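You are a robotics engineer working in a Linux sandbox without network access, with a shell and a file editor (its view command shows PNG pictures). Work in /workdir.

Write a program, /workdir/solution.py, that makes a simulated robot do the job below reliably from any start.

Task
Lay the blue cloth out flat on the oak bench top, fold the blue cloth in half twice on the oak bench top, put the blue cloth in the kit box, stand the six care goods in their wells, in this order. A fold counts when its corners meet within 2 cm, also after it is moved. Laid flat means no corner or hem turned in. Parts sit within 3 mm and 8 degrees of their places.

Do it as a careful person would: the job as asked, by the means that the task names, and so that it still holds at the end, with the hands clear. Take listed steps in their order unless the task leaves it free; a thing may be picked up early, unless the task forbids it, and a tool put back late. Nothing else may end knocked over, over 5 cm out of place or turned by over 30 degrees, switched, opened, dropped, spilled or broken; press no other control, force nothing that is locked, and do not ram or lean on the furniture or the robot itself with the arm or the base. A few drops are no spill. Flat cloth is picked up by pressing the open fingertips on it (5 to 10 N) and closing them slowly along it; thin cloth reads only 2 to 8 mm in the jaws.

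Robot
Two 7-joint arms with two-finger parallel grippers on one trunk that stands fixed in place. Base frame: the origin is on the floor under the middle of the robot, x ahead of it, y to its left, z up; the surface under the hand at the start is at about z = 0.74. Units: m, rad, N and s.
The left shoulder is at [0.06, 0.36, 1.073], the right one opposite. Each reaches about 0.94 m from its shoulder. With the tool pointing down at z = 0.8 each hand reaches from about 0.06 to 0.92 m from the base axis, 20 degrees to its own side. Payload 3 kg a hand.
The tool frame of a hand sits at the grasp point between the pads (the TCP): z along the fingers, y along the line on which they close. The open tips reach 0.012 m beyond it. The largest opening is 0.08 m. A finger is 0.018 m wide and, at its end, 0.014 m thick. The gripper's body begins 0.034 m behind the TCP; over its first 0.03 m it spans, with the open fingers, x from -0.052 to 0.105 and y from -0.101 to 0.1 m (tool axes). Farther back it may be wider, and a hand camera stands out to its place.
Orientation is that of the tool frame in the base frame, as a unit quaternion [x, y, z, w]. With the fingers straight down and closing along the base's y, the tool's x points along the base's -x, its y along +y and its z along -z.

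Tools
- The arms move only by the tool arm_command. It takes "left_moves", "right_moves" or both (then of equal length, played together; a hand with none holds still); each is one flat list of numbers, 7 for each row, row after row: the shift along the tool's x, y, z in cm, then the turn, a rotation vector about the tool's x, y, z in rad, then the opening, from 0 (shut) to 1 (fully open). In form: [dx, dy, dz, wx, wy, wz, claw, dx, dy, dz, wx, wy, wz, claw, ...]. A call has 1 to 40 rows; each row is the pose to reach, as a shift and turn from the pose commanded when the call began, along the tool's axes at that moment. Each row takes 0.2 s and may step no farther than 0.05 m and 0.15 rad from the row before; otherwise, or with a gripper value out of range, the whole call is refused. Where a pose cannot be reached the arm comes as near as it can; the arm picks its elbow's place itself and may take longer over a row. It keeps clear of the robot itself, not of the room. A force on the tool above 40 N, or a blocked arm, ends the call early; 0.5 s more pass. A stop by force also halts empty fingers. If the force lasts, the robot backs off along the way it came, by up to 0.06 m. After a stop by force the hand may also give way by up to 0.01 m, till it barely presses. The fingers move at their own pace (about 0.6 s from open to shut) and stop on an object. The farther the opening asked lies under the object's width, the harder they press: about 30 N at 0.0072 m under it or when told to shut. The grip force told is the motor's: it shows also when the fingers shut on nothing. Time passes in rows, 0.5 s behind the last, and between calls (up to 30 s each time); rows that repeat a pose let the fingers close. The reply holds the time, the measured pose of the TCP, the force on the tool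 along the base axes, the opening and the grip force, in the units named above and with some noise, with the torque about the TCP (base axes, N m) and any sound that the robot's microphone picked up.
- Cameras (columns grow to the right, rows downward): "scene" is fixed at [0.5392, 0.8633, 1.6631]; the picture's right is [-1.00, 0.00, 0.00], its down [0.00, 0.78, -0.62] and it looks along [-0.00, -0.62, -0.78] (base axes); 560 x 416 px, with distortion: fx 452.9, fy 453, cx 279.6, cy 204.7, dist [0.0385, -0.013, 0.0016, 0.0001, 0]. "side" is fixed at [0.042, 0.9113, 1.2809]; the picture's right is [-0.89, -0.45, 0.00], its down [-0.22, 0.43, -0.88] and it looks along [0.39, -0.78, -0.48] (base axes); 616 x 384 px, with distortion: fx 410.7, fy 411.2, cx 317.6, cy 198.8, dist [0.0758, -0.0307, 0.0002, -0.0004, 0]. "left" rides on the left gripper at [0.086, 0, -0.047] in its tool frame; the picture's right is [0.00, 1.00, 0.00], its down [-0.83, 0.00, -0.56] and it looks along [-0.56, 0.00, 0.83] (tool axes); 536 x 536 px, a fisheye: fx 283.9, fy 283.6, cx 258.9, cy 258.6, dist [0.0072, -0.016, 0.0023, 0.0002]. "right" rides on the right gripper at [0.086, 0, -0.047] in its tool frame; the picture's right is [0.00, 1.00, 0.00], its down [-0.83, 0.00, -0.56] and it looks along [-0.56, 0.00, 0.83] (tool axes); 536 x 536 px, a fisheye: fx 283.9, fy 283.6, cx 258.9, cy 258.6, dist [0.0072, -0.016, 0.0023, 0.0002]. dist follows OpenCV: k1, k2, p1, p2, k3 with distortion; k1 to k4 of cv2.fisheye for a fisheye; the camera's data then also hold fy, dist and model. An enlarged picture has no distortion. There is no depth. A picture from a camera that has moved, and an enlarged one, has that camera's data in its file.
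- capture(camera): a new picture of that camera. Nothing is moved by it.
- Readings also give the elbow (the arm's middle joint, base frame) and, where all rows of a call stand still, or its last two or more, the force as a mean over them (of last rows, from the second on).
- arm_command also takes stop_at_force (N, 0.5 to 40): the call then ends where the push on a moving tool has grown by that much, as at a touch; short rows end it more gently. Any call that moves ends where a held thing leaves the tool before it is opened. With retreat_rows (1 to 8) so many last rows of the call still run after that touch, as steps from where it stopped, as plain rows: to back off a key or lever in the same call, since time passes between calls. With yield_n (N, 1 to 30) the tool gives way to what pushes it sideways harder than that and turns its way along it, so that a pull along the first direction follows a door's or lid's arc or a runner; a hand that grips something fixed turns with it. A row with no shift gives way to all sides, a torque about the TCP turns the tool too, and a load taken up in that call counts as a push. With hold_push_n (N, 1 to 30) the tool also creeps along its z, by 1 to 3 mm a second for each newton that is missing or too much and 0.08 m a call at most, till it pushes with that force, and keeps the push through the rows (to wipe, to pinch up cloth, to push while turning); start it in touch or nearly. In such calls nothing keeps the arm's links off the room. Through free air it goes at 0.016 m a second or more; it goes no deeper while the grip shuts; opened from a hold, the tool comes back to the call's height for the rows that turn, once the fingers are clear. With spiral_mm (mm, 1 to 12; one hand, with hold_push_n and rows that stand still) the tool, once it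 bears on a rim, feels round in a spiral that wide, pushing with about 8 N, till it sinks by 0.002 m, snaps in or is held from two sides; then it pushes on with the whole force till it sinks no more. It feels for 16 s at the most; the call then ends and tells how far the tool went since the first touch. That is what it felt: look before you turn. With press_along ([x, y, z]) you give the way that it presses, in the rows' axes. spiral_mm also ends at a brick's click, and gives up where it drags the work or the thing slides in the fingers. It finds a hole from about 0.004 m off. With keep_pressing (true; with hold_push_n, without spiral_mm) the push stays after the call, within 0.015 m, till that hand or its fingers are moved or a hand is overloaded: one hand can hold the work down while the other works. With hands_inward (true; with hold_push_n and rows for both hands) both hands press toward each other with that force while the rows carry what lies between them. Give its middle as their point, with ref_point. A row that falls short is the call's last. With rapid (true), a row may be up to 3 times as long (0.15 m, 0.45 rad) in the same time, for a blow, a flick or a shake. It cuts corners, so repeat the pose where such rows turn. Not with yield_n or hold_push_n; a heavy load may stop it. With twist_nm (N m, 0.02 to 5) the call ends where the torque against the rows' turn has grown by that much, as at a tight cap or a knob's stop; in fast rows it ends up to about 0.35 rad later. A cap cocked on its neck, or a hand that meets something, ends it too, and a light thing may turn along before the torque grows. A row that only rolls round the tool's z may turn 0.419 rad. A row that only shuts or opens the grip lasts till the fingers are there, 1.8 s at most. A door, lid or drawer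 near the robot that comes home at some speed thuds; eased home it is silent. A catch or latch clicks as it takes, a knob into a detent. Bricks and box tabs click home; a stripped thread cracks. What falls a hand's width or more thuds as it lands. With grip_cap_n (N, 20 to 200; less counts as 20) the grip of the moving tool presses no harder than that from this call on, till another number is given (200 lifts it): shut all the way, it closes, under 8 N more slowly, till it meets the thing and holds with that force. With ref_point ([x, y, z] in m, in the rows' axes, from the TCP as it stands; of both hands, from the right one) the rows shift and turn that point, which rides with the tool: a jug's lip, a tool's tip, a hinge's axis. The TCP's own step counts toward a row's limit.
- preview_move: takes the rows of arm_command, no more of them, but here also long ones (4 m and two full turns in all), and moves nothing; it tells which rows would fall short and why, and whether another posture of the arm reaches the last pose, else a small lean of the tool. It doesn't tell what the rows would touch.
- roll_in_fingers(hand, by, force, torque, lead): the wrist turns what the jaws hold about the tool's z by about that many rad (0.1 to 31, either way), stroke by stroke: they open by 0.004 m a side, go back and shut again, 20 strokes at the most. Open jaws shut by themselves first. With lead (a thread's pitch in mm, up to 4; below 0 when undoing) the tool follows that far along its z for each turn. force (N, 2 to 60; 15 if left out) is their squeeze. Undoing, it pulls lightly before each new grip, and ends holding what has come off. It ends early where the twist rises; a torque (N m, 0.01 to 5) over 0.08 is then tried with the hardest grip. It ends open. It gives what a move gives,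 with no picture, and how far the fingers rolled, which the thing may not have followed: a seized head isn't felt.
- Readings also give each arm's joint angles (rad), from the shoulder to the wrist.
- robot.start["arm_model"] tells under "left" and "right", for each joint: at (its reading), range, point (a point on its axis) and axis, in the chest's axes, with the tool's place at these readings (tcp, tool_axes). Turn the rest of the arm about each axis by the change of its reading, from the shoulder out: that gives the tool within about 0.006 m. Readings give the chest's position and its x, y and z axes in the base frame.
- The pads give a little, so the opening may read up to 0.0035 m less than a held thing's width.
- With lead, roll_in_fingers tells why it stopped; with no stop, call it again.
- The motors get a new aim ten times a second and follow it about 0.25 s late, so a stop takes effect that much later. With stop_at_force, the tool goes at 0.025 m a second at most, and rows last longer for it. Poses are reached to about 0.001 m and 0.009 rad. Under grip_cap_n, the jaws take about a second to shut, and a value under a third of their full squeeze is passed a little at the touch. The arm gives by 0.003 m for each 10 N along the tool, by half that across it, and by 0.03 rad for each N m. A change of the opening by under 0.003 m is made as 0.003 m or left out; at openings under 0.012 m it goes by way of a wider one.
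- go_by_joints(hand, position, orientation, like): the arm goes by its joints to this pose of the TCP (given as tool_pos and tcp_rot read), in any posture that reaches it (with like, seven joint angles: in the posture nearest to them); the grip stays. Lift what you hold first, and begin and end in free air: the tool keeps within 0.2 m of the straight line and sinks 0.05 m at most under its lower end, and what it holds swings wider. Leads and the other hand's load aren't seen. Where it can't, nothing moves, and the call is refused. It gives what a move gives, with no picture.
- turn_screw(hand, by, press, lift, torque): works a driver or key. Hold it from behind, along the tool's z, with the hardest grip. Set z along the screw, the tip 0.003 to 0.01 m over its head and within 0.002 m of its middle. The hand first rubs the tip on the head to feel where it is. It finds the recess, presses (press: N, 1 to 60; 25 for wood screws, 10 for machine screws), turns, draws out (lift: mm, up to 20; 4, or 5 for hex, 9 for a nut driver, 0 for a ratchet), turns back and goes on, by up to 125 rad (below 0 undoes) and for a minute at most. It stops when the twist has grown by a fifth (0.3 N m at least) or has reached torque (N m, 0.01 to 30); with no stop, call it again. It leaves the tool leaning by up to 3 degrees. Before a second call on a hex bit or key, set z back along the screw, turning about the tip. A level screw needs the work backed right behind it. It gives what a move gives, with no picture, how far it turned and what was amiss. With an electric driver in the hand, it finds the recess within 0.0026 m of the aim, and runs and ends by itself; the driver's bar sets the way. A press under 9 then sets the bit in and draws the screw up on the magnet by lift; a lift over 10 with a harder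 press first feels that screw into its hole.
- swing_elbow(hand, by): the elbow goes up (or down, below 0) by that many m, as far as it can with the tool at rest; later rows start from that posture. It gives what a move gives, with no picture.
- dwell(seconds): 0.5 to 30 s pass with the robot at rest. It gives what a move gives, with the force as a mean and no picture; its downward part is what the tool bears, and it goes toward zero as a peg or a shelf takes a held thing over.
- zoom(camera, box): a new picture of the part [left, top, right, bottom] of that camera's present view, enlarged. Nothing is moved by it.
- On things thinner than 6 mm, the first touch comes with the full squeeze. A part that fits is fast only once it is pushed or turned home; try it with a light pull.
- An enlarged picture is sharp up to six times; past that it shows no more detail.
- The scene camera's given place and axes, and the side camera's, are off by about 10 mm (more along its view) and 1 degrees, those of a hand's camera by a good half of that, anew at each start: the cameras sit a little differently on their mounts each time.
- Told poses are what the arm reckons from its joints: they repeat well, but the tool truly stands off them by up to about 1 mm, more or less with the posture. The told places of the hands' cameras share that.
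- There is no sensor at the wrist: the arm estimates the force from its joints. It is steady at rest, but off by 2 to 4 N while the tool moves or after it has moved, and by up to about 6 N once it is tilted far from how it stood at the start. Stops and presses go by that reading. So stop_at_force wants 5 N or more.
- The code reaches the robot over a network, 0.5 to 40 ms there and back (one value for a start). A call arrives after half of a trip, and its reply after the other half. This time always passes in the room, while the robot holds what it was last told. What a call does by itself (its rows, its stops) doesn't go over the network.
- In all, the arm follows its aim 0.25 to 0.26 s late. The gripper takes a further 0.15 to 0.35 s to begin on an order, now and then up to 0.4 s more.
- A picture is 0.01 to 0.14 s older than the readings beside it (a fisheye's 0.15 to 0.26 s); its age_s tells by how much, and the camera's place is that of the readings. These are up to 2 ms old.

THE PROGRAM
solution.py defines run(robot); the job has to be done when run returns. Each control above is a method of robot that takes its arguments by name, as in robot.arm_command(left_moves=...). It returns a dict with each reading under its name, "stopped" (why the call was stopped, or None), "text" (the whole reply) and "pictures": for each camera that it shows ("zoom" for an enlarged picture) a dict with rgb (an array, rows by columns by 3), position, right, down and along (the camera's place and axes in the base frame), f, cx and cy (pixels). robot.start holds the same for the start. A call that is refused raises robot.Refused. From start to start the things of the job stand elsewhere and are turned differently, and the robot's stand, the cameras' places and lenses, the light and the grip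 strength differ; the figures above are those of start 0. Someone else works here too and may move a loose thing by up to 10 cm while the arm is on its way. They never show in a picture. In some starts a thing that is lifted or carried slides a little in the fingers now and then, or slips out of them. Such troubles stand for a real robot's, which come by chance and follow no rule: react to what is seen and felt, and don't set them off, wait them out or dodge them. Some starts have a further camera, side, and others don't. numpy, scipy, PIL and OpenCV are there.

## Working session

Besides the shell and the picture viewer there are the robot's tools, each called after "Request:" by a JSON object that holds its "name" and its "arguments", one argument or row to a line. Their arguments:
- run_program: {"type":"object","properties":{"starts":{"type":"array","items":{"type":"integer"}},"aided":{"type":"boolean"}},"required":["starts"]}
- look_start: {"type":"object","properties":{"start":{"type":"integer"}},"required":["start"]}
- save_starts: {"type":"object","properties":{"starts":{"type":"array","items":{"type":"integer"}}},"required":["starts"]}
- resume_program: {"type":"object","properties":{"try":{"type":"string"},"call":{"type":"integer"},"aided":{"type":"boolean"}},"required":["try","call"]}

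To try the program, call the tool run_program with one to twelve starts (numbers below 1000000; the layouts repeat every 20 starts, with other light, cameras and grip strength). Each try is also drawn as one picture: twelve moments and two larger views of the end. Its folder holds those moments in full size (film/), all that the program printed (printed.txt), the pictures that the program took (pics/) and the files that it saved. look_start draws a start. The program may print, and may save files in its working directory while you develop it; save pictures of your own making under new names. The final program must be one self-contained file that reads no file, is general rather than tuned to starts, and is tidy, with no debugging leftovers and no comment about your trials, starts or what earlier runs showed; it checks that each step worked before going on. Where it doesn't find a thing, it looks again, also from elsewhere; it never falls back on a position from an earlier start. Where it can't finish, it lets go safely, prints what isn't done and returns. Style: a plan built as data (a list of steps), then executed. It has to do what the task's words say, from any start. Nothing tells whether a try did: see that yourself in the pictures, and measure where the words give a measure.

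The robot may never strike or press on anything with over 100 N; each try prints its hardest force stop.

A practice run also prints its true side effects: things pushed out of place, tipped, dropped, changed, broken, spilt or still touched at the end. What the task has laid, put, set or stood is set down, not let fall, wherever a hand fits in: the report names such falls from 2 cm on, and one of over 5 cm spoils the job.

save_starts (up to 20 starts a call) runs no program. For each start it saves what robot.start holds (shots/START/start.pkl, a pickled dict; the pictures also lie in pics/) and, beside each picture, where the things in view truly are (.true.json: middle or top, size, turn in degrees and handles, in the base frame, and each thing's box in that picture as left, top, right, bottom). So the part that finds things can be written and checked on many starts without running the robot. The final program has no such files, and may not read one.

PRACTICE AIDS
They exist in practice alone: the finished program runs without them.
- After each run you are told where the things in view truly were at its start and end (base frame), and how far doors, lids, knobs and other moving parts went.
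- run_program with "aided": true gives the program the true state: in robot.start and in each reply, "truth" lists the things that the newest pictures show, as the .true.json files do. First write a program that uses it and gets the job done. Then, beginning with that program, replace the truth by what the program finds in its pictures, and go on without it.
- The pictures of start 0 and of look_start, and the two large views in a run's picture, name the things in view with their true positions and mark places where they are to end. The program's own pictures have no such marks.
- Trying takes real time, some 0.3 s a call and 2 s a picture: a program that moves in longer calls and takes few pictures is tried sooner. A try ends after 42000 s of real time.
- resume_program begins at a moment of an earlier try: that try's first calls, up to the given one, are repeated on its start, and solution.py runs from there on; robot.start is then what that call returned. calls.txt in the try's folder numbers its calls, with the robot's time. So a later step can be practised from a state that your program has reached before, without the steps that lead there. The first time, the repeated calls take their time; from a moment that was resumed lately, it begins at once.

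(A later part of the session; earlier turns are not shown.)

```bash
cd /workdir; cat src/a_core.py src/b_bench.py
```

```text
"""Spread a cloth, fold it twice, put it in the kit box and stand six care goods in their wells."""
from collections import Counter, namedtuple
from contextlib import suppress
from functools import partial
from itertools import combinations, permutations, product

import cv2
import numpy as np
from scipy.optimize import least_squares, minimize
from scipy.spatial.transform import Rotation

HANDS = ("left", "right")
SHOULDER = {"left": np.array([0.06, 0.36, 1.073]), "right": np.array([0.06, -0.36, 1.073])}
SIDE = {"left": 1, "right": -1}
BENCH_Z = 0.74
TIP = 0.012                     # the fingertips reach this far beyond the TCP
FULL_GAP = 0.08
CLEAR_Z = 0.90                  # a TCP this high passes over everything on the bench
CAMERA_ON_TOOL = np.array([0.086, 0.0, -0.047])

# yaw: the way the hand's camera faces; lean: the way the fingers point (rad); gap: jaw opening
Pose = namedtuple("Pose", "x y z yaw lean_x lean_y gap", defaults=(0.0, 0.0, 0.0, FULL_GAP))


class Trouble(Exception):
    """A motion or a step did not come out as planned."""


# ---------------------------------------------------------------- geometry

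def unit(angle):
    return np.array([np.cos(angle), np.sin(angle)])


def heading(v):
    return float(np.arctan2(v[1], v[0]))


def norm(v):
    return np.linalg.norm(v, axis=-1)


def wrap(angle, centre=0.0, period=2 * np.pi):
    return (angle - centre + period / 2) % period - period / 2 + centre


def turned(v, angle):
    return np.asarray(v) @ np.array([unit(angle), unit(angle + np.pi / 2)])


def at_height(xy, z):
    xy = np.asarray(xy, float)
    return np.concatenate([xy, np.broadcast_to(z, xy.shape[:-1])[..., None]], -1)


def xy_of(pose):
    return np.array(pose[:2])


def shifted(pose, by, dz=0.0):
    return pose._replace(x=pose.x + by[0], y=pose.y + by[1], z=pose.z + dz)


def rotation_of(pose):
    return (Rotation.from_rotvec([pose.lean_y, -pose.lean_x, 0])
            * Rotation.from_euler("z", pose.yaw) * Rotation.from_quat([0, 1, 0, 0]))


def middle_yaw(hand, xy):
    """The yaw at which the last joint is in the middle of its range."""
    return heading(np.asarray(xy) - SHOULDER[hand][:2]) - SIDE[hand] * np.pi / 4


def wrist_of(hand, pose):
    """From the shoulder to the wrist, with the elbow up."""
    along = rotation_of(pose).apply([0, 0, 1])
    flange = np.array(pose[:3]) - 0.21 * along - SHOULDER[hand]
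    outward = at_height(unit(heading(flange)), 0.0)
    outward -= along * (outward @ along)
    return flange - 0.088 * outward / norm(outward)


def in_reach(hand, pose):
    return 0.222 < norm(wrist_of(hand, pose)) < 0.70 and abs(pose.yaw - middle_yaw(hand, pose[:2])) < 2.65


def within_reach(hand, pose):
    """The pose, leant towards or away from the shoulder as little as it takes to reach it."""
    outward = unit(heading(xy_of(pose) - SHOULDER[hand][:2]))
    for lean in sorted(np.arange(-0.7, 0.9, 0.05), key=abs):
        leant = pose._replace(lean_x=pose.lean_x + lean * outward[0], lean_y=pose.lean_y + lean * outward[1])
        if 0.235 < norm(wrist_of(hand, leant)) < 0.69:
            return leant
    return pose


def arm_balls(hand, pose):
    """Balls that cover a hand and its forearm, as rows of x, y, z and radius."""
    on_tool = np.array([(0, y, -0.065, 0.04) for y in np.linspace(-0.07, 0.07, 5)]
                       + [(x, 0, -0.055, 0.027) for x in (-0.028, 0.05, 0.085)]
                       + [(0, 0, z, 0.055) for z in (-0.13, -0.17, -0.21, -0.25)])
    wrist = wrist_of(hand, pose)
    sag = np.sqrt(max(0.365 ** 2 - norm(wrist / 2) ** 2, 0.0))
    forearm = SHOULDER[hand] + np.linspace(wrist, 0.45 * wrist + [0, 0, sag], 8)
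    return np.vstack([np.c_[rotation_of(pose).apply(on_tool[:, :3]) + pose[:3], on_tool[:, 3]],
                      at_height(forearm, 0.075)])


def room_between(a, b):
    """The least room between two sets of balls."""
    return (norm(a[:, None, :3] - b[:, :3]) - a[:, 3:] - b[:, 3]).min()


def pitched(xy, z, yaw, pitch, gap=FULL_GAP):
    """A pose whose fingers lean about the line on which they close; above 0 away from the camera."""
    return Pose(*xy, z, yaw, *(pitch * unit(yaw)), gap)


def pitch_of(pose):
    return float(unit(pose.yaw) @ pose[4:6])


def hand_points(pose):
    """Points over the underside of a hand: fingers, body and camera."""
    fingers = [(x, side * (pose.gap / 2 + t * thick), z) for x in (-0.009, 0.009) for side in (-1, 1)
               for t in (0, 0.5, 1) for z, thick in ((TIP, 0.014), (-0.008, 0.014), (-0.022, 0.026))]
    body = list(product(np.linspace(-0.033, 0.033, 5), np.linspace(-0.103, 0.103, 14), [-0.034]))
    stalks = list(product([-0.052, 0.066, 0.085, 0.105], [-0.025, 0, 0.025], [-0.034]))
    wrist = [(*(0.06 * unit(a)), -0.12) for a in np.arange(8) * np.pi / 4]
    return rotation_of(pose).apply(fingers + body + stalks + wrist) + pose[:3]


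def clearance(pose, posts, walls):
    """The least room between a hand and the walls or upright posts (rows of x, y, radius, top)."""
    points = hand_points(pose)
    room = np.maximum(norm(points[:, None, :2] - posts[:, :2]) - posts[:, 2], points[:, 2:] - posts[:, 3])
    return min(room.min(initial=1.0), walls[0] - points[:, 0].max(), points[:, 1].min() - walls[1],
               points[:, 2].min(where=np.arange(len(points)) >= 36, initial=1.0) - BENCH_Z)


def camera_place(pose):
    return rotation_of(pose).apply(CAMERA_ON_TOOL) + pose[:3]


def view_pose(hand, xy, yaw, height, lean=0.3):
    """The pose that puts the hand's camera at this height as nearly over xy as it gets, looking nearly straight down."""
    pose = pitched((0, 0), 0, yaw, -lean)
    x, y, z = at_height(xy, BENCH_Z + height) - camera_place(pose)
    pose = pose._replace(x=x, y=y, z=z)
    outward = unit(heading(xy_of(pose) - SHOULDER[hand][:2]))
    nearby = (shifted(pose, by * outward) for by in sorted(np.arange(-0.4, 0.2, 0.01), key=abs))
    return next((near for near in nearby if 0.25 < norm(wrist_of(hand, near)) < 0.67), pose)


# ---------------------------------------------------------------- cameras

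OAK = np.array([190.0, 155.0, 110.0])


def balanced(rgb):
    """The picture, smoothed a little and scaled so that the bench top has its usual colour."""
    image = cv2.GaussianBlur(np.asarray(rgb, np.float32), (0, 0), 0.7)
    r, g, b = np.moveaxis(image, -1, 0)
    oak = (r > 50) & (r > g) & (g > 1.08 * b) & (r > 1.25 * b)
    gain = OAK / np.median(image[oak], axis=0) if oak.sum() > 500 else 1.0
    return (image * gain).astype(np.float32)


def warmth(colour):
    """About 0.26 on oak, near 0 on grey things, below 0 on blue ones."""
    return (colour[..., 0] - colour[..., 2]) / (colour[..., 0] + colour[..., 2] + 10)


def largest_blob(mask):
    _, labels, stats, _ = cv2.connectedComponentsWithStats(mask.astype(np.uint8))
    return labels == 1 + np.argmax(stats[1:, cv2.CC_STAT_AREA]) if len(stats) > 1 else labels > 0


def outlines(mask, low, grain):
    """The outer outlines of a plan's mask, as places, with their areas."""
    found = cv2.findContours(mask.astype(np.uint8), cv2.RETR_EXTERNAL, cv2.CHAIN_APPROX_NONE)[0]
    return [(c[:, 0, ::-1] * grain + low, cv2.contourArea(c) * grain ** 2) for c in found]


class View:
    """A picture of a hand's fisheye camera, with the means to go between pixels and places."""

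    def __init__(self, picture, mount=np.zeros(6)):
        self.picture = picture
        self.colour = balanced(picture["rgb"])
        self.hsv = cv2.cvtColor(self.colour, cv2.COLOR_RGB2HSV)
        self.focal = np.array([picture["f"], picture.get("fy", picture["f"])])
        self.centre = np.array([picture["cx"], picture["cy"]])
        self.lens = np.r_[picture["dist"][::-1], 1.0]
        self.remount(mount)

    def remount(self, mount):
        """Corrects the told camera place by a shift and a turn, both in the camera's axes."""
        told = np.array([self.picture[k] for k in ("right", "down", "along")], float).T
        self.origin = np.array(self.picture["position"], float) + told @ mount[:3]
        self.axes = told @ Rotation.from_rotvec(mount[3:]).as_matrix()

    def pixels(self, points):
        d = (np.asarray(points, float) - self.origin) @ self.axes
        r = np.maximum(norm(d[..., :2]), 1e-9)
        angle = np.minimum(np.arctan2(r, d[..., 2]), 1.5)
        bent = angle * np.polyval(self.lens, angle ** 2)
        return self.centre + self.focal * d[..., :2] * (bent / r)[..., None]

    def rays(self, pixels):
        d = (np.asarray(pixels, float) - self.centre) / self.focal
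        bent = np.maximum(norm(d), 1e-9)
        angle = bent
        for _ in range(5):
            angle = bent / np.polyval(self.lens, angle ** 2)
        return at_height(d * (np.sin(angle) / bent)[..., None], np.cos(angle)) @ self.axes.T

    def places(self, pixels, z):
        """Where the rays of these pixels meet the level plane at height z."""
        rays = self.rays(pixels)
        return self.origin[:2] + rays[..., :2] * (z - self.origin[2]) / np.minimum(rays[..., 2:], -1e-3)

    def sample(self, image, points):
        """The values of an image-sized array at a two-dimensional array of points."""
        uv = self.pixels(points).astype(np.float32)
        return cv2.remap(image, uv[..., 0], uv[..., 1], cv2.INTER_LINEAR)

    def plan(self, low, high, z, grain):
        """The level plane at height z seen from above: cell [i, j] lies at low + grain * (i, j)."""
        grid = np.meshgrid(*(np.arange(a, b, grain) for a, b in zip(low, high)), indexing="ij")
        return self.sample(self.colour, at_height(np.stack(grid, -1), z))


# ---------------------------------------------------------------- arms

class Arms:
    """Moves the hands through poses given in the base frame and keeps the latest readings."""

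    def __init__(self, robot):
        self.robot = robot
        self.readings = dict(robot.start)
        self.asked_gap = {h: FULL_GAP if self.gap(h) > FULL_GAP / 2 else 0.0 for h in HANDS}
        self.mount = {h: np.zeros(6) for h in HANDS}
        self.walls = (np.inf, -np.inf)          # x of the wall ahead, y of the wall on the right

    def call(self, control, **arguments):
        try:
            reply = getattr(self.robot, control)(**arguments)
        except self.robot.Refused as refusal:
            raise Trouble(f"{control} was refused: {refusal}")
        self.readings.update(reply)
        return reply

    def gap(self, hand):
        return float(self.readings[hand + "_opening"])

    def force(self, hand):
        return np.array(self.readings[hand + "_force"], float)

    def pose(self, hand):
        position = self.readings[hand + "_tool_pos"]
        rotation = Rotation.from_quat(self.readings[hand + "_tcp_rot"])
        along = rotation.apply([0, 0, 1])
        lean = unit(heading(along)) * np.arctan2(norm(along[:2]), -along[2])
        upright = Rotation.from_rotvec([-lean[1], lean[0], 0]) * rotation
        yaw = wrap(heading(upright.apply([-1, 0, 0])), middle_yaw(hand, position[:2]))
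        return Pose(*position, yaw, *lean, self.asked_gap[hand])

    def span(self):
        return norm(xy_of(self.pose("left")) - xy_of(self.pose("right")))

    def look(self, hand):
        return View(self.call("capture", camera=hand)["pictures"][hand], self.mount[hand])

    def rows(self, hand, poses):
        now = self.pose(hand)
        back = rotation_of(now).inv()
        return [round(float(v), 5) for p in poses
                for v in (*back.apply(np.subtract(p[:3], now[:3])) * 100,
                          *(back * rotation_of(p)).as_rotvec(), np.clip(p.gap / FULL_GAP, 0, 1))]

    def move(self, ways, step=0.045, lead=0, rest=0, **options):
        """Takes each hand through its list of poses, together. Returns why it stopped, or None."""
        last = {h: self.pose(h) for h in ways}
        paths = {h: [last[h]] * lead for h in ways}
        for i in range(max(map(len, ways.values()))):
            goal = {h: way[min(i, len(way) - 1)] for h, way in ways.items()}
            change = {h: np.subtract(goal[h], last[h]) for h in ways}
            count = int(np.ceil(max(max(norm(c[:3]) / step, norm(c[3:6]) / 0.13) for c in change.values())))
            if count == 0 and (i == 0 or any(c[6] for c in change.values())):
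                count = 1
            for h in ways:
                paths[h] += [Pose(*(last[h] + change[h] * (k + 1) / count))._replace(gap=goal[h].gap)
                             for k in range(count)]
            last = goal
        paths = {h: path + path[-1:] * rest for h, path in paths.items()}
        rows = 40 if all(np.ptp([p.yaw for p in path]) < 2.6 for path in paths.values()) else 20
        for i in range(0, max(map(len, paths.values())), rows):
            part = {h: path[i:i + rows] for h, path in paths.items()}
            reply = self.call("arm_command", **{h + "_moves": self.rows(h, part[h]) for h in ways}, **options)
            self.asked_gap.update({h: part[h][-1].gap for h in ways})
            if reply["stopped"]:
                return reply["stopped"]
        return None

    def go(self, ways, within=0.015, **options):
        """Like move, but the hands have to arrive."""
        stopped = self.move(ways, **options)
        if stopped:
            raise Trouble(f"stopped on the way: {stopped}")
        for hand, way in ways.items():
            miss = np.subtract(self.pose(hand), way[-1])
            if norm(miss[:3]) > within or norm(miss[3:6]) > 10 * within:
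                raise Trouble(f"the {hand} hand fell short")

    def route(self, hand, goal):
        """Up, off the walls, round the shoulder rather than past it, and down to the goal."""
        def inside(pose):
            return pose._replace(x=min(pose.x, self.walls[0] - 0.14), y=max(pose.y, self.walls[1] + 0.14))

        start, end = (p._replace(z=max(p.z, CLEAR_Z)) for p in (self.pose(hand), goal))
        half = Pose(*np.add(inside(start), inside(end)) / 2)._replace(gap=goal.gap)
        out = [xy_of(p) - SHOULDER[hand][:2] for p in (half, start, end)]
        detour = max(0.0, min(0.36, (norm(out[1]) + norm(out[2])) / 2) - norm(out[0]))
        return [start, inside(start), shifted(half, unit(heading(out[0])) * detour), inside(end), end, goal]

    def travel(self, goals, **options):
        self.go({h: self.route(h, goal) for h, goal in goals.items()}, **options)

    def look_from(self, hand, pose, others=None):
        """A picture from about this pose, high over the bench, while the other hand may go elsewhere."""
        goals = {**(others or {}), hand: pose}
        self.travel(goals, within=0.06, rest=1)
        view = self.look(hand)
        for moved in goals:
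            self.unwind(moved)
        return view

    def part_hands(self):
        """Moves the hands up and away from each other, as far as they will go."""
        across = unit(heading(xy_of(self.pose("left")) - xy_of(self.pose("right")))) + [0, 1]
        for hand in HANDS * 2:
            self.move({hand: [shifted(self.pose(hand), 0.02 * SIDE[hand] * across, 0.03)]})

    def unwind(self, hand):
        """Brings an elbow that has strayed sideways back over the line from the shoulder to the hand, if that is high up."""
        joints, pose = self.readings[hand + "_joint angles"], self.pose(hand)
        outward = heading(xy_of(pose) - SHOULDER[hand][:2])
        if abs(joints[2]) > 0.45 and pose.z > CLEAR_Z + 0.03:
            like = [-SIDE[hand] * outward, joints[1], 0, joints[3], 0, joints[5], SIDE[hand] * (pose.yaw - outward)]
            with suppress(Trouble):
                self.call("go_by_joints", hand=hand, position=[float(v) for v in pose[:3]],
                          orientation=rotation_of(pose).as_quat().tolist(), like=[float(v) for v in like])

    def set_gap(self, hands, gap, **options):
        self.move({h: [self.pose(h)._replace(gap=gap)] for h in hands}, **options)


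def parked(hand):
    return Pose(0.56, 0.38 * SIDE[hand], 1.02)


# ---------------------------------------------------------------- the bench, and the cameras' mounts

OUTWARD = np.array([[-1.0, 0.0], [1.0, 0.0], [0.0, -1.0], [0.0, 1.0]])     # near, far, right, left edge


def rough_edges(views):
    """How far the oak top extends along each outward direction."""
    extents = []
    for view in views:
        rows, columns = np.nonzero(largest_blob(warmth(view.colour) > 0.16))
        if len(rows) > 2000:
            places = view.places(np.c_[columns, rows], BENCH_Z)
            places = places[norm(places - view.origin[:2]) < 0.7]
            extents.append(np.percentile(places @ OUTWARD.T, 99.9, axis=0))
    if len(extents) < 4:
        raise Trouble("the bench top is not in view")
    return np.sort(extents, axis=0)[-2]


def edge_pixels(view, edges, k):
    """Pixels that lie on one edge of the bench top."""
    out, along = OUTWARD[k], OUTWARD[3 if k < 2 else 1]
    low, high = (-edges[2], edges[3]) if k < 2 else (-edges[0], edges[1])
    across = edges[k] + np.arange(-0.04, 0.04, 0.0005)
    points = np.arange(low + 0.02, high - 0.02, 0.005)[:, None, None] * along + across[:, None] * out
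    strip = view.sample(view.colour, at_height(points, BENCH_Z))
    drop = -cv2.Sobel(cv2.GaussianBlur(strip[..., 0] - strip[..., 2], (0, 0), 2), -1, 1, 0)
    at = 20 + np.argmax(drop[:, 20:-20], axis=1)
    line = np.arange(len(at))
    pixels = view.pixels(at_height(points[line, at], BENCH_Z))
    near = norm(points[line, at] - view.origin[:2]) < 2.2 * (view.origin[2] - BENCH_Z)
    good = ((warmth(strip[line, at - 16]) > 0.18) & (warmth(strip[line, at + 16]) < 0.12)
            & (norm(pixels - view.centre) < 0.53 * len(view.colour)) & near
            & (pixels.min(1) > 8) & (pixels.max(1) < len(view.colour) - 8)
            & (view.origin[:2] @ out < edges[k] - 0.02))
    return pixels[good]


def calibrate(views):
    """The error of each hand camera's mount, and the bench's edges, from views at several yaws."""
    edges = rough_edges([v for hand in HANDS for v in views[hand]])
    seen = [(view, k, edge_pixels(view, edges, k)) for hand in HANDS for view in views[hand] for k in range(4)]

    def misses(x):
        for hand, mount in zip(HANDS, x[:12].reshape(2, 6)):
            for view in views[hand]:
                view.remount(mount)
        outward = OUTWARD @ np.array([unit(x[16]), unit(x[16] + np.pi / 2)])
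        off = [x[:12] / 0.01]
        for view, k, pixels in seen:
            normal = at_height(outward[k] * (view.origin[2] - BENCH_Z), x[12 + k] - view.origin[:2] @ outward[k])
            off.append(view.rays(pixels) @ normal * view.focal[0] / norm(normal))
        return np.concatenate(off)

    x = start = np.r_[np.zeros(12), edges, 0.0]
    for tolerance in (6.0, 1.5, 0.5):
        x = least_squares(misses, x, bounds=(start - 0.05, start + 0.05), loss="cauchy", f_scale=tolerance,
                          x_scale=0.01).x
    if np.median(np.abs(misses(x))) > 1.0:
        raise Trouble("the bench's edges do not agree between the views")
    return dict(zip(HANDS, x[:12].reshape(2, 6))), x[12:16] * [-1, 1, -1, 1]
```

```bash
cd /workdir; cat src/c_find.py src/d_shape.py src/e_room.py
```

```text
# ---------------------------------------------------------------- finding the wells and the goods

INSERT_Z = 0.7635
WELL_FLOOR_Z = 0.744
WELL_PLAY = 0.0015              # a well is this much wider than its good

# hues in degrees; band and cap: profiles (height, radius) of the part that has those hues and of what is above it;
# mark: a height near the top, and how hue, saturation and value count towards telling it from the other end
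Good = namedtuple("Good", "name width height hues saturations band cap mark")
PALE, DEEP, DARK = (0, -1, 0), (0, 1, 0), (0, 0, -1)
GOODS = [
    Good("pink polish jar", 0.038, 0.042, (325, 370), (0.22, 0.62),
         ((0.002, 0.019), (0.0425, 0.019)), (), (0.036, DEEP)),
    Good("green silk reel", 0.025, 0.046, (95, 147), (0.28, 1),
         ((0.004, 0.0116), (0.045, 0.0116)), ((0.045, 0.013), (0.046, 0.013)), (0.046, PALE)),
    Good("purple pearl vial", 0.016, 0.050, (262, 325), (0.25, 1),
         ((0.001, 0.0072), (0.044, 0.0072)), ((0.044, 0.0083), (0.050, 0.0083)), (0.047, PALE)),
    Good("yellow wax stick", 0.020, 0.056, (38, 58), (0.64, 1),
         ((0.002, 0.0093), (0.048, 0.0093)), ((0.048, 0.0105), (0.056, 0.0105)), (0.053, PALE)),
    Good("red dusting brush", 0.014, 0.057, (-6, 20), (0.58, 1),
         ((0.002, 0.0057), (0.038, 0.0057)), ((0.038, 0.007), (0.057, 0.007)), (0.051, DARK)),
    Good("teal wash bottle", 0.031, 0.070, (149, 200), (0.28, 1),
         ((0.003, 0.0147), (0.049, 0.0147), (0.058, 0.0095)), ((0.058, 0.0095), (0.070, 0.0095)), (0.065, PALE)),
]
UP = np.array([0.0, 0.0, 1.0])
# foot: middle of a good's foot; axis: from there towards its top; fit: how well that agrees with the pictures
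Placement = namedtuple("Placement", "foot axis fit", defaults=(UP, 0.0))


def find_wells(view, low, high, grain=0.0004):
    """The empty wells in a part of the bench, narrowest first, as rows of x, y and width."""
    plan = view.plan(low, high, INSERT_Z, grain)
    grey = plan.mean(-1)
    size = int(0.044 / grain) | 1
    rim = cv2.blur(cv2.morphologyEx(grey, cv2.MORPH_CLOSE, np.ones((size, size))), (15, 15))
    dark = (grey < 0.76 * rim).astype(np.uint8)
    _, labels, stats, centres = cv2.connectedComponentsWithStats(dark)
    wells = []
    for (_, _, w, h, area), centre in zip(stats[1:], centres[1:]):
        width = 2 * grain * np.sqrt(area / np.pi)
        if 0.011 < width < 0.048 and 0.62 < area / max(w, h) ** 2 < 0.86:
            xy = low + grain * centre[::-1]
            xy, width, cream = fit_well(view, xy, width)
            if cream:
                wells.append([*xy, width])
    return np.array(sorted(wells, key=lambda well: well[2])).reshape(-1, 3)


def fit_well(view, xy, width):
    """Fits a circle to where a well's dark meets the cream insert."""
    spokes = unit(np.linspace(0, 2 * np.pi, 48, endpoint=False)).T
    radii = width / 2 + np.arange(-0.003, 0.004, 0.0001)
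    fan = view.sample(view.colour, at_height(xy + spokes[:, None] * radii[:, None], INSERT_Z))
    rise = cv2.Sobel(cv2.blur(fan.mean(-1), (7, 1)), -1, 1, 0)
    rim = xy + spokes * radii[np.argmax(rise, axis=1), None]
    fit = least_squares(lambda c: norm(rim - c[:2]) - c[2], [*xy, width / 2], loss="cauchy", f_scale=0.0003).x
    around = fan[:, -1]
    cream = (np.abs(warmth(around) - 0.08) < 0.08) & (around[:, 1] > 0.91 * around[:, 0]) & (around[:, 1] > 55)
    round_ = np.median(np.abs(norm(rim - fit[:2]) - fit[2])) < 0.0008
    return fit[:2], 2 * fit[2], round_ and cream.mean() > 0.75


def refine_mount(views, sightings, mount):
    """Improves a camera's mount until the six wells fall on the same places in all its views."""
    pixels = [view.pixels(at_height(wells[:, :2], INSERT_Z)) for view, wells in zip(views, sightings)]

    def places(trial):
        for view in views:
            view.remount(trial)
        return np.array([view.places(uv, INSERT_Z) for view, uv in zip(views, pixels)])

    def misses(trial):
        found = places(trial)
        height = np.mean([view.origin[2] for view in views]) - INSERT_Z
        return np.r_[(found - found.mean(0)).ravel() / (0.001 * height), (trial - mount) / 0.003]

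    better = least_squares(misses, mount, loss="soft_l1", x_scale=0.003).x
    return better, places(better).mean(0)


def hue_mask(view, good):
    hue, saturation, value = np.moveaxis(view.hsv, -1, 0)
    (low, high), (least, most) = good.hues, good.saturations
    mask = ((hue - low) % 360 < high - low) & (saturation > least) & (saturation <= most) & (value > 25)
    return cv2.morphologyEx(mask.astype(np.uint8), cv2.MORPH_CLOSE, np.ones((3, 3)))


def sightings_of(view, good):
    """Patches of a good's hue and about its size: the pixel at the middle of each, and how well it fits."""
    _, _, stats, centres = cv2.connectedComponentsWithStats(hue_mask(view, good))
    found, side = [], 2 * good.band[0][1] * good.band[-1][0]
    for area, pixel in zip(stats[1:, cv2.CC_STAT_AREA], centres[1:]):
        ray = view.rays(pixel)
        if area >= 10 and ray[2] < -0.3:
            shown = area * ((BENCH_Z + 0.02 - view.origin[2]) / ray[2] / view.focal[0]) ** 2
            if 0.2 * side * max(norm(ray[:2]), 0.3) < shown < 2.0 * side:
                found.append((pixel, min(shown / side, 1.0)))
    return found


def find_good(views, good, edges):
    """Where most views see this good on the right hand's part of the bench, or None."""
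    votes = np.array([[*view.places(pixel, BENCH_Z + good.band[-1][0] / 2), fit]
                      for view in views for pixel, fit in sightings_of(view, good)]).reshape(-1, 3)
    votes = votes[(votes[:, :2] > edges[[0, 2]]).all(1) & (votes[:, :2] < edges[[1, 3]]).all(1)]
    votes = votes[norm(votes[:, :2] - SHOULDER["right"][:2]) < 0.9]
    if not len(votes):
        return None
    weights = votes[:, 2] * (norm(votes[:, None, :2] - votes[:, :2]) < 0.02)
    return np.average(votes[:, :2], axis=0, weights=weights[np.argmax(weights.sum(1))])


class Silhouette:
    """The patch of a good's hue near a place in one view, to compare with the good as it would look there."""

    RING = unit(np.linspace(0, 2 * np.pi, 20, endpoint=False)).T

    def __init__(self, view, good, near):
        self.view, self.good = view, good
        half = int(0.075 * view.focal[0] / max(norm(near - view.origin), 0.12))
        self.corner = np.int32(view.pixels(near)) - half
        onto = np.c_[np.eye(2), -self.corner]
        self.mask = cv2.warpAffine(hue_mask(view, good) * 255, onto, (2 * half, 2 * half))

    def draw(self, canvas, profile, foot, axis, shade):
        across = np.linalg.svd(axis[None])[2][1:]
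        points = np.vstack([foot + height * axis + radius * self.RING @ across for height, radius in profile])
        hull = cv2.convexHull(np.int32((self.view.pixels(points) - self.corner) * 16))
        cv2.fillConvexPoly(canvas, hull, shade, cv2.LINE_AA, 4)

    def overlap(self, foot, axis):
        """How many pixels the patch and the drawn good share, and how many they cover together."""
        good, canvas = self.good, np.zeros_like(self.mask)
        self.draw(canvas, good.band, foot, axis, 255)
        if good.cap and (self.view.origin - foot) @ axis > good.cap[0][0]:
            self.draw(canvas, good.cap, foot, axis, 0)
        return np.array([cv2.sumElems(join(canvas, self.mask))[0] for join in (cv2.min, cv2.max)]) / 255


def agreement(silhouettes, foot, axis):
    shared, covered = sum(silhouette.overlap(foot, axis) for silhouette in silhouettes)
    return shared / max(covered, 1.0)


def fit_placement(silhouettes, placed, start, steps):
    """The placement that agrees best with the silhouettes; placed(x) gives a foot and an axis."""
    simplex = np.vstack([start, start + np.diag(steps)])
    best = minimize(lambda x: -agreement(silhouettes, *placed(x)), start, method="Nelder-Mead",
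                    options=dict(initial_simplex=simplex, xatol=0.05 * max(steps), fatol=0.001, maxfev=250))
    return Placement(*placed(best.x), -best.fun)


def stands(placement):
    return placement.axis[2] > 0.5


def middle_of_good(good, placement):
    return placement.foot + good.height / 2 * placement.axis


def fit_level(silhouettes, guess):
    """The placement, shifted on its floor."""
    return fit_placement(silhouettes, lambda x: (at_height(x, guess.foot[2]), guess.axis), guess.foot[:2], [0.005] * 2)


def fit_lying(silhouettes, middle, way):
    """From a guess at the middle of the band and at the heading of the axis."""
    half = silhouettes[0].good.band[-1][0] / 2

    def placed(x):
        axis = at_height(unit(x[3] / half), 0.0)
        return x[:3] - half * axis, axis

    return fit_placement(silhouettes, placed, np.r_[middle, way * half], [0.005] * 4)


def top_end_first(view, good, lying):
    """The placement of a lying good, turned end for end if its mark shows at the other end."""
    other = Placement(lying.foot + (good.band[0][0] + good.band[-1][0]) * lying.axis, -lying.axis, lying.fit)
    height, weights = good.mark
    patch = 0.001 * np.array(list(product(range(-2, 3), range(-2, 3), [0])))

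    def marked(placement):
        return np.median(view.sample(view.hsv, (placement.foot + height * placement.axis + patch)[None]) @ weights)

    return max(lying, other, key=marked)


def locate(views, good, xy, floors):
    """How a good stands on one of these floors near xy, or else how it lies; the last view is from straight above."""
    middle = at_height(xy, np.mean(floors) + good.width / 2)
    silhouettes = [Silhouette(view, good, middle) for view in views]
    standing = max((fit_level(silhouettes, Placement(at_height(xy, z))) for z in floors), key=lambda placement: placement.fit)
    if standing.fit > 0.75:
        return standing
    lying = max((fit_lying(silhouettes, middle, way) for way in np.arange(6) * np.pi / 3),
                key=lambda placement: placement.fit)
    return standing if standing.fit > lying.fit - 0.05 else top_end_first(views[-1], good, lying)


def fit_slide(view, good, foot):
    """Where a held good is whose foot ought to be there, if it can only have slid along its axis."""
    silhouettes = [Silhouette(view, good, foot + good.height / 2 * UP)]
    tried = [foot + slide * UP for slide in np.arange(-0.03, 0.008, 0.001)]
    return max((Placement(f, UP, agreement(silhouettes, f, UP)) for f in tried), key=lambda placement: placement.fit)


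# ---------------------------------------------------------------- the cloth's outline

CLOTH_SIDE = 0.285
BLUNT = 0.0095                  # a corner that falls this short is turned in
STEP = 0.002                    # between the points of an outline

# inward: heading of the bisector; squareness: near 1 for a right angle with straight legs
Vertex = namedtuple("Vertex", "index xy inward angle squareness")
# xy: where two hems would meet; short: how far before that the cloth ends
Tip = namedtuple("Tip", "xy outward short")


def cross(a, b):
    return a[..., 0] * b[..., 1] - a[..., 1] * b[..., 0]


class Shape:
    """The outline of the cloth from above, counter-clockwise."""

    def __init__(self, outline):
        ring = np.vstack([outline, outline[:1]])
        run = np.r_[0, np.cumsum(norm(np.diff(ring, axis=0)))]
        points = np.array([np.interp(np.arange(0, run[-1], STEP), run, column) for column in ring.T]).T
        area = cross(points, np.roll(points, -1, 0)).sum() / 2
        self.points, self.area = points[::int(np.sign(area))], abs(area)
        self.share = self.area / CLOTH_SIDE ** 2
        moments = cv2.moments(np.float32(self.points))
        self.middle = np.array([moments["m10"], moments["m01"]]) / moments["m00"]
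        self.frame = frame = cv2.boxPoints(cv2.minAreaRect(np.float32(self.points * 1000))) / 1000
        self.centre = frame.mean(0)
        self.sides = sorted((frame[1] - frame[0], frame[2] - frame[1]), key=norm)
        self.missing = norm(frame[:, None] - self.points).min(1).max()      # of the worst corner of the frame
        self.vertices = self.find_vertices()
        self.corners = [max(self.vertices, key=lambda v: v.xy @ (corner - self.centre), default=None) for corner in frame]

    def stretch(self, first, last):
        return self.points[np.arange(first, last + 1) % len(self.points)]

    def find_vertices(self, leg=14):
        ahead, behind = (np.roll(self.points, k, 0) - self.points for k in (-leg, leg))
        angle = np.arctan2(cross(ahead, behind), (ahead * behind).sum(1)) % (2 * np.pi)
        sharpest = np.min([np.roll(angle, k) for k in range(-leg, leg + 1)], axis=0)
        vertices = []
        for i in np.flatnonzero((angle == sharpest) & (angle < 2.4)):
            legs = [self.stretch(i + 2, i + 25), self.stretch(i - 25, i - 2)[::-1]]
            opening = (heading(legs[1][-1] - legs[1][0]) - heading(legs[0][-1] - legs[0][0])) % (2 * np.pi)
            squareness = np.exp(-((opening - np.pi / 2) / 0.35) ** 2 - (max(map(bulge, legs)) / 0.005) ** 2)
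            vertices.append(Vertex(i, self.points[i], heading(ahead[i]) + angle[i] / 2, angle[i], squareness))
        return vertices

    def bulge_between(self, a, b):
        """How far the outline strays from the straight line between two vertices, on the nearer way round."""
        i, j = sorted((a.index, b.index))
        return min(bulge(self.stretch(i, j)), bulge(self.stretch(j, i + len(self.points))))

    def spans(self, apart):
        """The lengths between corners that are so many apart: 1 for the hems, 2 for the diagonals."""
        places = np.array([corner.xy for corner in self.corners])
        return norm(places - np.roll(places, -apart, 0))

    def is_nearly_square(self):
        return (self.share > 0.80 and len(self.vertices) >= 4 and self.spans(1).min() > 0.17 and self.missing < 0.055
                and norm(self.sides[1]) < CLOTH_SIDE + 0.035 and max(tip.short for tip in self.tips()) < 0.035)

    def tip_at(self, corner):
        """Extends the two hems near a corner of the frame until they meet."""
        outward = unit(heading(corner - self.centre))
        near = self.points[np.abs(norm(self.points - corner) - 0.075) < 0.03]
        hems = [near[side * cross(near - corner, outward) > 0] for side in (1, -1)]
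        (p, u), (q, v) = ((hem.mean(0), np.linalg.svd(hem - hem.mean(0))[2][0]) for hem in hems)
        meet = p + u * cross(q - p, v) / cross(u, v)
        return Tip(meet, outward, float(((meet - self.points) @ outward).min()))

    def tips(self):
        return [self.tip_at(corner) for corner in self.frame]

    def middle_lines(self):
        """The middle of the four corners, and the two lines that join the middles of opposite hems."""
        places = np.array([corner.xy for corner in self.corners])
        middles = (places + np.roll(places, -1, 0)) / 2
        return places.mean(0), middles[:2] - middles[2:]

    def is_flat(self, slack):
        """Whether all four tips show, and no hem or diagonal is short by more than this."""
        return (self.is_nearly_square() and self.share > 0.93 and max(tip.short for tip in self.tips()) < BLUNT
                and max(corner.angle for corner in self.corners) < 2.0 and self.spans(1).min() > CLOTH_SIDE - slack
                and self.spans(2).min() > np.sqrt(2) * (CLOTH_SIDE - slack))

    def is_oblong(self, short, long, within):
        """Whether it fills a rectangle of this size out to its corners."""
        size = norm(np.array(self.sides))
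        return bool(len(self.vertices) >= 4 and np.abs(size - [short, long]).max() < within
                    and self.missing < within + 0.004 and self.area > (size[0] - within) * (size[1] - within))


def bulge(points):
    chord = points[-1] - points[0]
    return np.abs(cross(points - points[0], chord)).max() / max(norm(chord), 1e-6)


def pair_merit(shape, a, b):
    """How likely two vertices are the ends of one hem."""
    length = norm(a.xy - b.xy)
    hem = np.exp(-(shape.bulge_between(a, b) / 0.025) ** 2 - ((length - CLOTH_SIDE + 0.005) / 0.03) ** 2)
    pointed = sum(min(2.4 - vertex.angle, 0.8) for vertex in (a, b))
    return a.squareness + b.squareness + 2 * hem + 0.5 * pointed + 2 * (1 - abs(length / CLOTH_SIDE - 1))

# ---------------------------------------------------------------- what is where

BAY_FROM_WELLS = 0.145          # from the middle of the wells to the middle of the cloth's compartment
BAY_SIDE = 0.182
BOX_TOP_Z = 0.766


class Room:
    """The bench, the box, the goods and the bystanders, as last seen."""

    def __init__(self, arms):
        self.arms = arms
        self.edges = None           # near x, far x, right y, left y
        self.wells = {}             # good -> place of its well
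        self.bay = None             # middle of the cloth's compartment
        self.goods = {}             # good -> place
        self.seated = set()
        self.bystanders = np.zeros((0, 4))
        self.work = None            # middle of the square on which the cloth is worked

    def survey(self):
        """Looks over the bench with both hands, and calibrates their cameras on its edges."""
        arms = self.arms
        views = {h: [arms.look(h)] for h in HANDS}
        for x, y, yaw, height in ((0.54, 0.30, 0.0, 0.42), (0.62, 0.24, np.pi / 2, 0.29), (0.53, 0.26, np.pi, 0.39)):
            arms.travel({h: view_pose(h, (x, y * SIDE[h]), -SIDE[h] * yaw, height) for h in HANDS}, rest=1)
            for h in HANDS:
                views[h].append(arms.look(h))
        arms.mount, self.edges = calibrate(views)
        arms.walls = (self.edges[1] + 0.005, self.edges[2] - 0.005)
        views = views["left"] + views["right"]
        low, high = self.edges[[0, 2]], self.edges[[1, 3]]
        wells = max((find_wells(view, low, high, 0.001) for view in views[4:]), key=len)
        if len(wells) < 4:
            raise Trouble("the wells are not in view")
        self.measure_box(np.median(wells[:, :2], axis=0))
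        self.look_for_goods(views)
        self.bystanders = self.find_bystanders(views)
        left_of_box = self.bay[1] + BAY_SIDE / 2 + 0.055 + CLOTH_SIDE / 2
        self.work = np.array([max(self.edges[0] + 0.04 + CLOTH_SIDE / 2, 0.55), max(left_of_box, 0.08)])

    def measure_box(self, around):
        """Looks at the wells from several sides, which also refines the right camera's mount."""
        arms, views, sightings = self.arms, [], []
        for yaw, back in ((np.pi, 0.0), (np.pi / 2, 0.0), (0.0, 0.0), (0.0, 0.07), (np.pi / 4, 0.02), (2.3, 0.04)):
            arms.travel({"left": parked("left"), "right": pitched(around - back * unit(yaw), 0.91, yaw, 0)}, rest=1)
            view = arms.look("right")
            wells = find_wells(view, around - 0.22, around + 0.22)
            if len(wells) == len(GOODS):
                around = wells[:, :2].mean(0)
                views.append(view)
                sightings.append(wells)
            if len(views) == 4:
                break
        else:
            raise Trouble("the six wells were not seen from several sides")
        arms.mount["right"], places = refine_mount(views, sightings, arms.mount["right"])
        self.wells = dict(zip(sorted(GOODS, key=lambda good: good.width), places))
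        across = np.linalg.svd(places - places.mean(0))[2][1]
        bays = places.mean(0) + BAY_FROM_WELLS * np.array([across, -across])
        colours = sum(warmth(view.sample(view.colour, at_height(bays[None], BENCH_Z))[0]) for view in views)
        self.bay = bays[np.argmin(colours)]

    def find_bystanders(self, views, grain=0.005):
        """Posts round whatever hides the oak from every view, besides the cloth, the box and the goods."""
        low, high = self.edges[[0, 2]] + 0.02, self.edges[[1, 3]] - 0.02
        plans = np.array([view.plan(low, high, BENCH_Z, grain) for view in views])
        oak = (warmth(plans) > 0.12) & (warmth(plans) < 0.42)
        blue = (warmth(plans) < -0.12) & (plans[..., 1] > plans[..., 0])
        disc = cv2.getStructuringElement(cv2.MORPH_ELLIPSE, (9, 9))
        cloth = cv2.dilate((~oak.any(0) & (blue.sum(0) > 1)).astype(np.uint8), disc)
        hidden = cv2.morphologyEx((~oak.any(0) & (cloth == 0)).astype(np.uint8), cv2.MORPH_OPEN, disc)
        known = np.array([self.bay, self.wells_middle(), *self.goods.values()])
        rims = [rim[::2] for rim, _ in outlines(hidden, low, grain) if norm(rim.mean(0) - known).min() > 0.08]
        return np.array([[*xy, 0.006, BENCH_Z + 0.10] for rim in rims for xy in rim]).reshape(-1, 4)

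    def wells_middle(self):
        return np.mean(list(self.wells.values()), axis=0)

    def box_heading(self):
        return heading(self.wells_middle() - self.bay)

    def follow_box(self, view, least=1):
        """Moves the box, as remembered, onto the empty wells in this view. Returns how far, or None if too few show."""
        seen = find_wells(view, self.wells_middle() - 0.2, self.wells_middle() + 0.2)
        empty = [good for good in GOODS if good not in self.seated]
        known = np.array([self.wells[good] for good in empty]).reshape(-1, 2)
        alike = np.abs(seen[:, 2:] - [good.width + WELL_PLAY for good in empty]) < 0.003
        options = []
        for (i, k), turn in product(np.argwhere(alike), np.arange(-0.6, 0.61, 0.02)):
            moved = turned(known - known[k], turn) + seen[i, :2]
            near = alike * np.maximum(0.005 - norm(seen[:, None, :2] - moved), 0)
            options.append((near.sum() - 0.01 * norm(moved - known).mean(), turn, np.argwhere(near > 0).tolist()))
        _, turn, pairs = max(options, default=(0, 0, []))
        if len(pairs) < least:
            return None
        now, before = (places[index, :2] for places, index in zip((seen, known), np.transpose(pairs)))

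        def follow(xy):
            return turned(xy - before.mean(0), turn) + now.mean(0)

        self.bay = follow(self.bay)
        self.wells = {good: follow(xy) for good, xy in self.wells.items()}
        self.wells.update({empty[k]: seen[i, :2] for i, k in pairs})
        self.goods.update({good: self.wells[good] for good in self.seated})
        return norm(now - before).max()

    def look_at_box(self):
        """Finds the box again while its wells are empty."""
        for yaw, height in ((np.pi / 2, 0.26), (0.0, 0.36), (np.pi, 0.36)):
            view = self.arms.look_from("right", view_pose("right", self.wells_middle(), yaw, height))
            if self.follow_box(view, least=4) is not None:
                return
        raise Trouble("the box is not to be seen")

    def look_for_goods(self, views, goods=GOODS):
        """Updates the places of the goods that these views show; returns those that they don't."""
        found = {good: find_good(views, good, self.edges) for good in goods}
        self.goods.update({good: xy for good, xy in found.items() if xy is not None})
        return [good for good, xy in found.items() if xy is None]

    def overview(self, good):
        """Looks for the loose goods from high up, and from elsewhere too, until this one has been seen."""
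        near, (_, y) = self.edges[0], self.wells_middle()
        for xy, yaw in (((max(near + 0.22, 0.5), y + 0.05), 0.0), ((near + 0.25, y + 0.3), 0.0),
                        ((near + 0.3, y - 0.05), np.pi), ((near + 0.15, y + 0.1), np.pi / 2)):
            view = self.arms.look_from("right", view_pose("right", xy, yaw, 0.37, 0.4), {"left": parked("left")})
            if good not in self.look_for_goods([view], [g for g in GOODS if g not in self.seated]):
                return
        raise Trouble(f"the {good.name} is not to be seen")

    def floors_at(self, xy):
        """The heights on which a good may rest about there."""
        along, across = turned(xy - self.bay, -self.box_heading())
        if abs(across) > 0.10 or not -0.10 < along < 0.21:
            return [BENCH_Z]
        return [WELL_FLOOR_Z, INSERT_Z if along > BAY_SIDE / 2 else BENCH_Z + 0.012]

    def posts(self, but=None):
        """Everything that stands on the bench, as upright posts."""
        rows = [[*xy, good.width / 2, BENCH_Z + good.height + 0.004 * (good in self.seated)]
                for good, xy in self.goods.items() if good != but]
        for u, v in product(np.arange(-0.09, 0.201, 0.01), np.arange(-0.09, 0.091, 0.01)):
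            rim = max(-u, abs(v), u - 0.11) > 0.085
            if rim or u > 0.085:
                rows.append([*(self.bay + turned((u, v), self.box_heading())), 0.006, BOX_TOP_Z if rim else INSERT_Z])
        return np.concatenate([rows, self.bystanders])

    def clearance(self, pose, but=None):
        posts = self.posts(but)
        return clearance(pose, posts[norm(posts[:, :2] - xy_of(pose)) < 0.16], self.arms.walls)

    def goods_clearance(self, pose):
        posts = self.posts()
        return clearance(pose, posts[posts[:, 3] > BOX_TOP_Z], self.arms.walls)

    def in_cloths_way(self, xy):
        """Whether a good there would stand on the work square, or between it and the box."""
        return xy[1] > self.work[1] - 0.26 or (abs(xy[0] - self.bay[0]) < 0.12 and xy[1] > self.bay[1] - 0.09)
```

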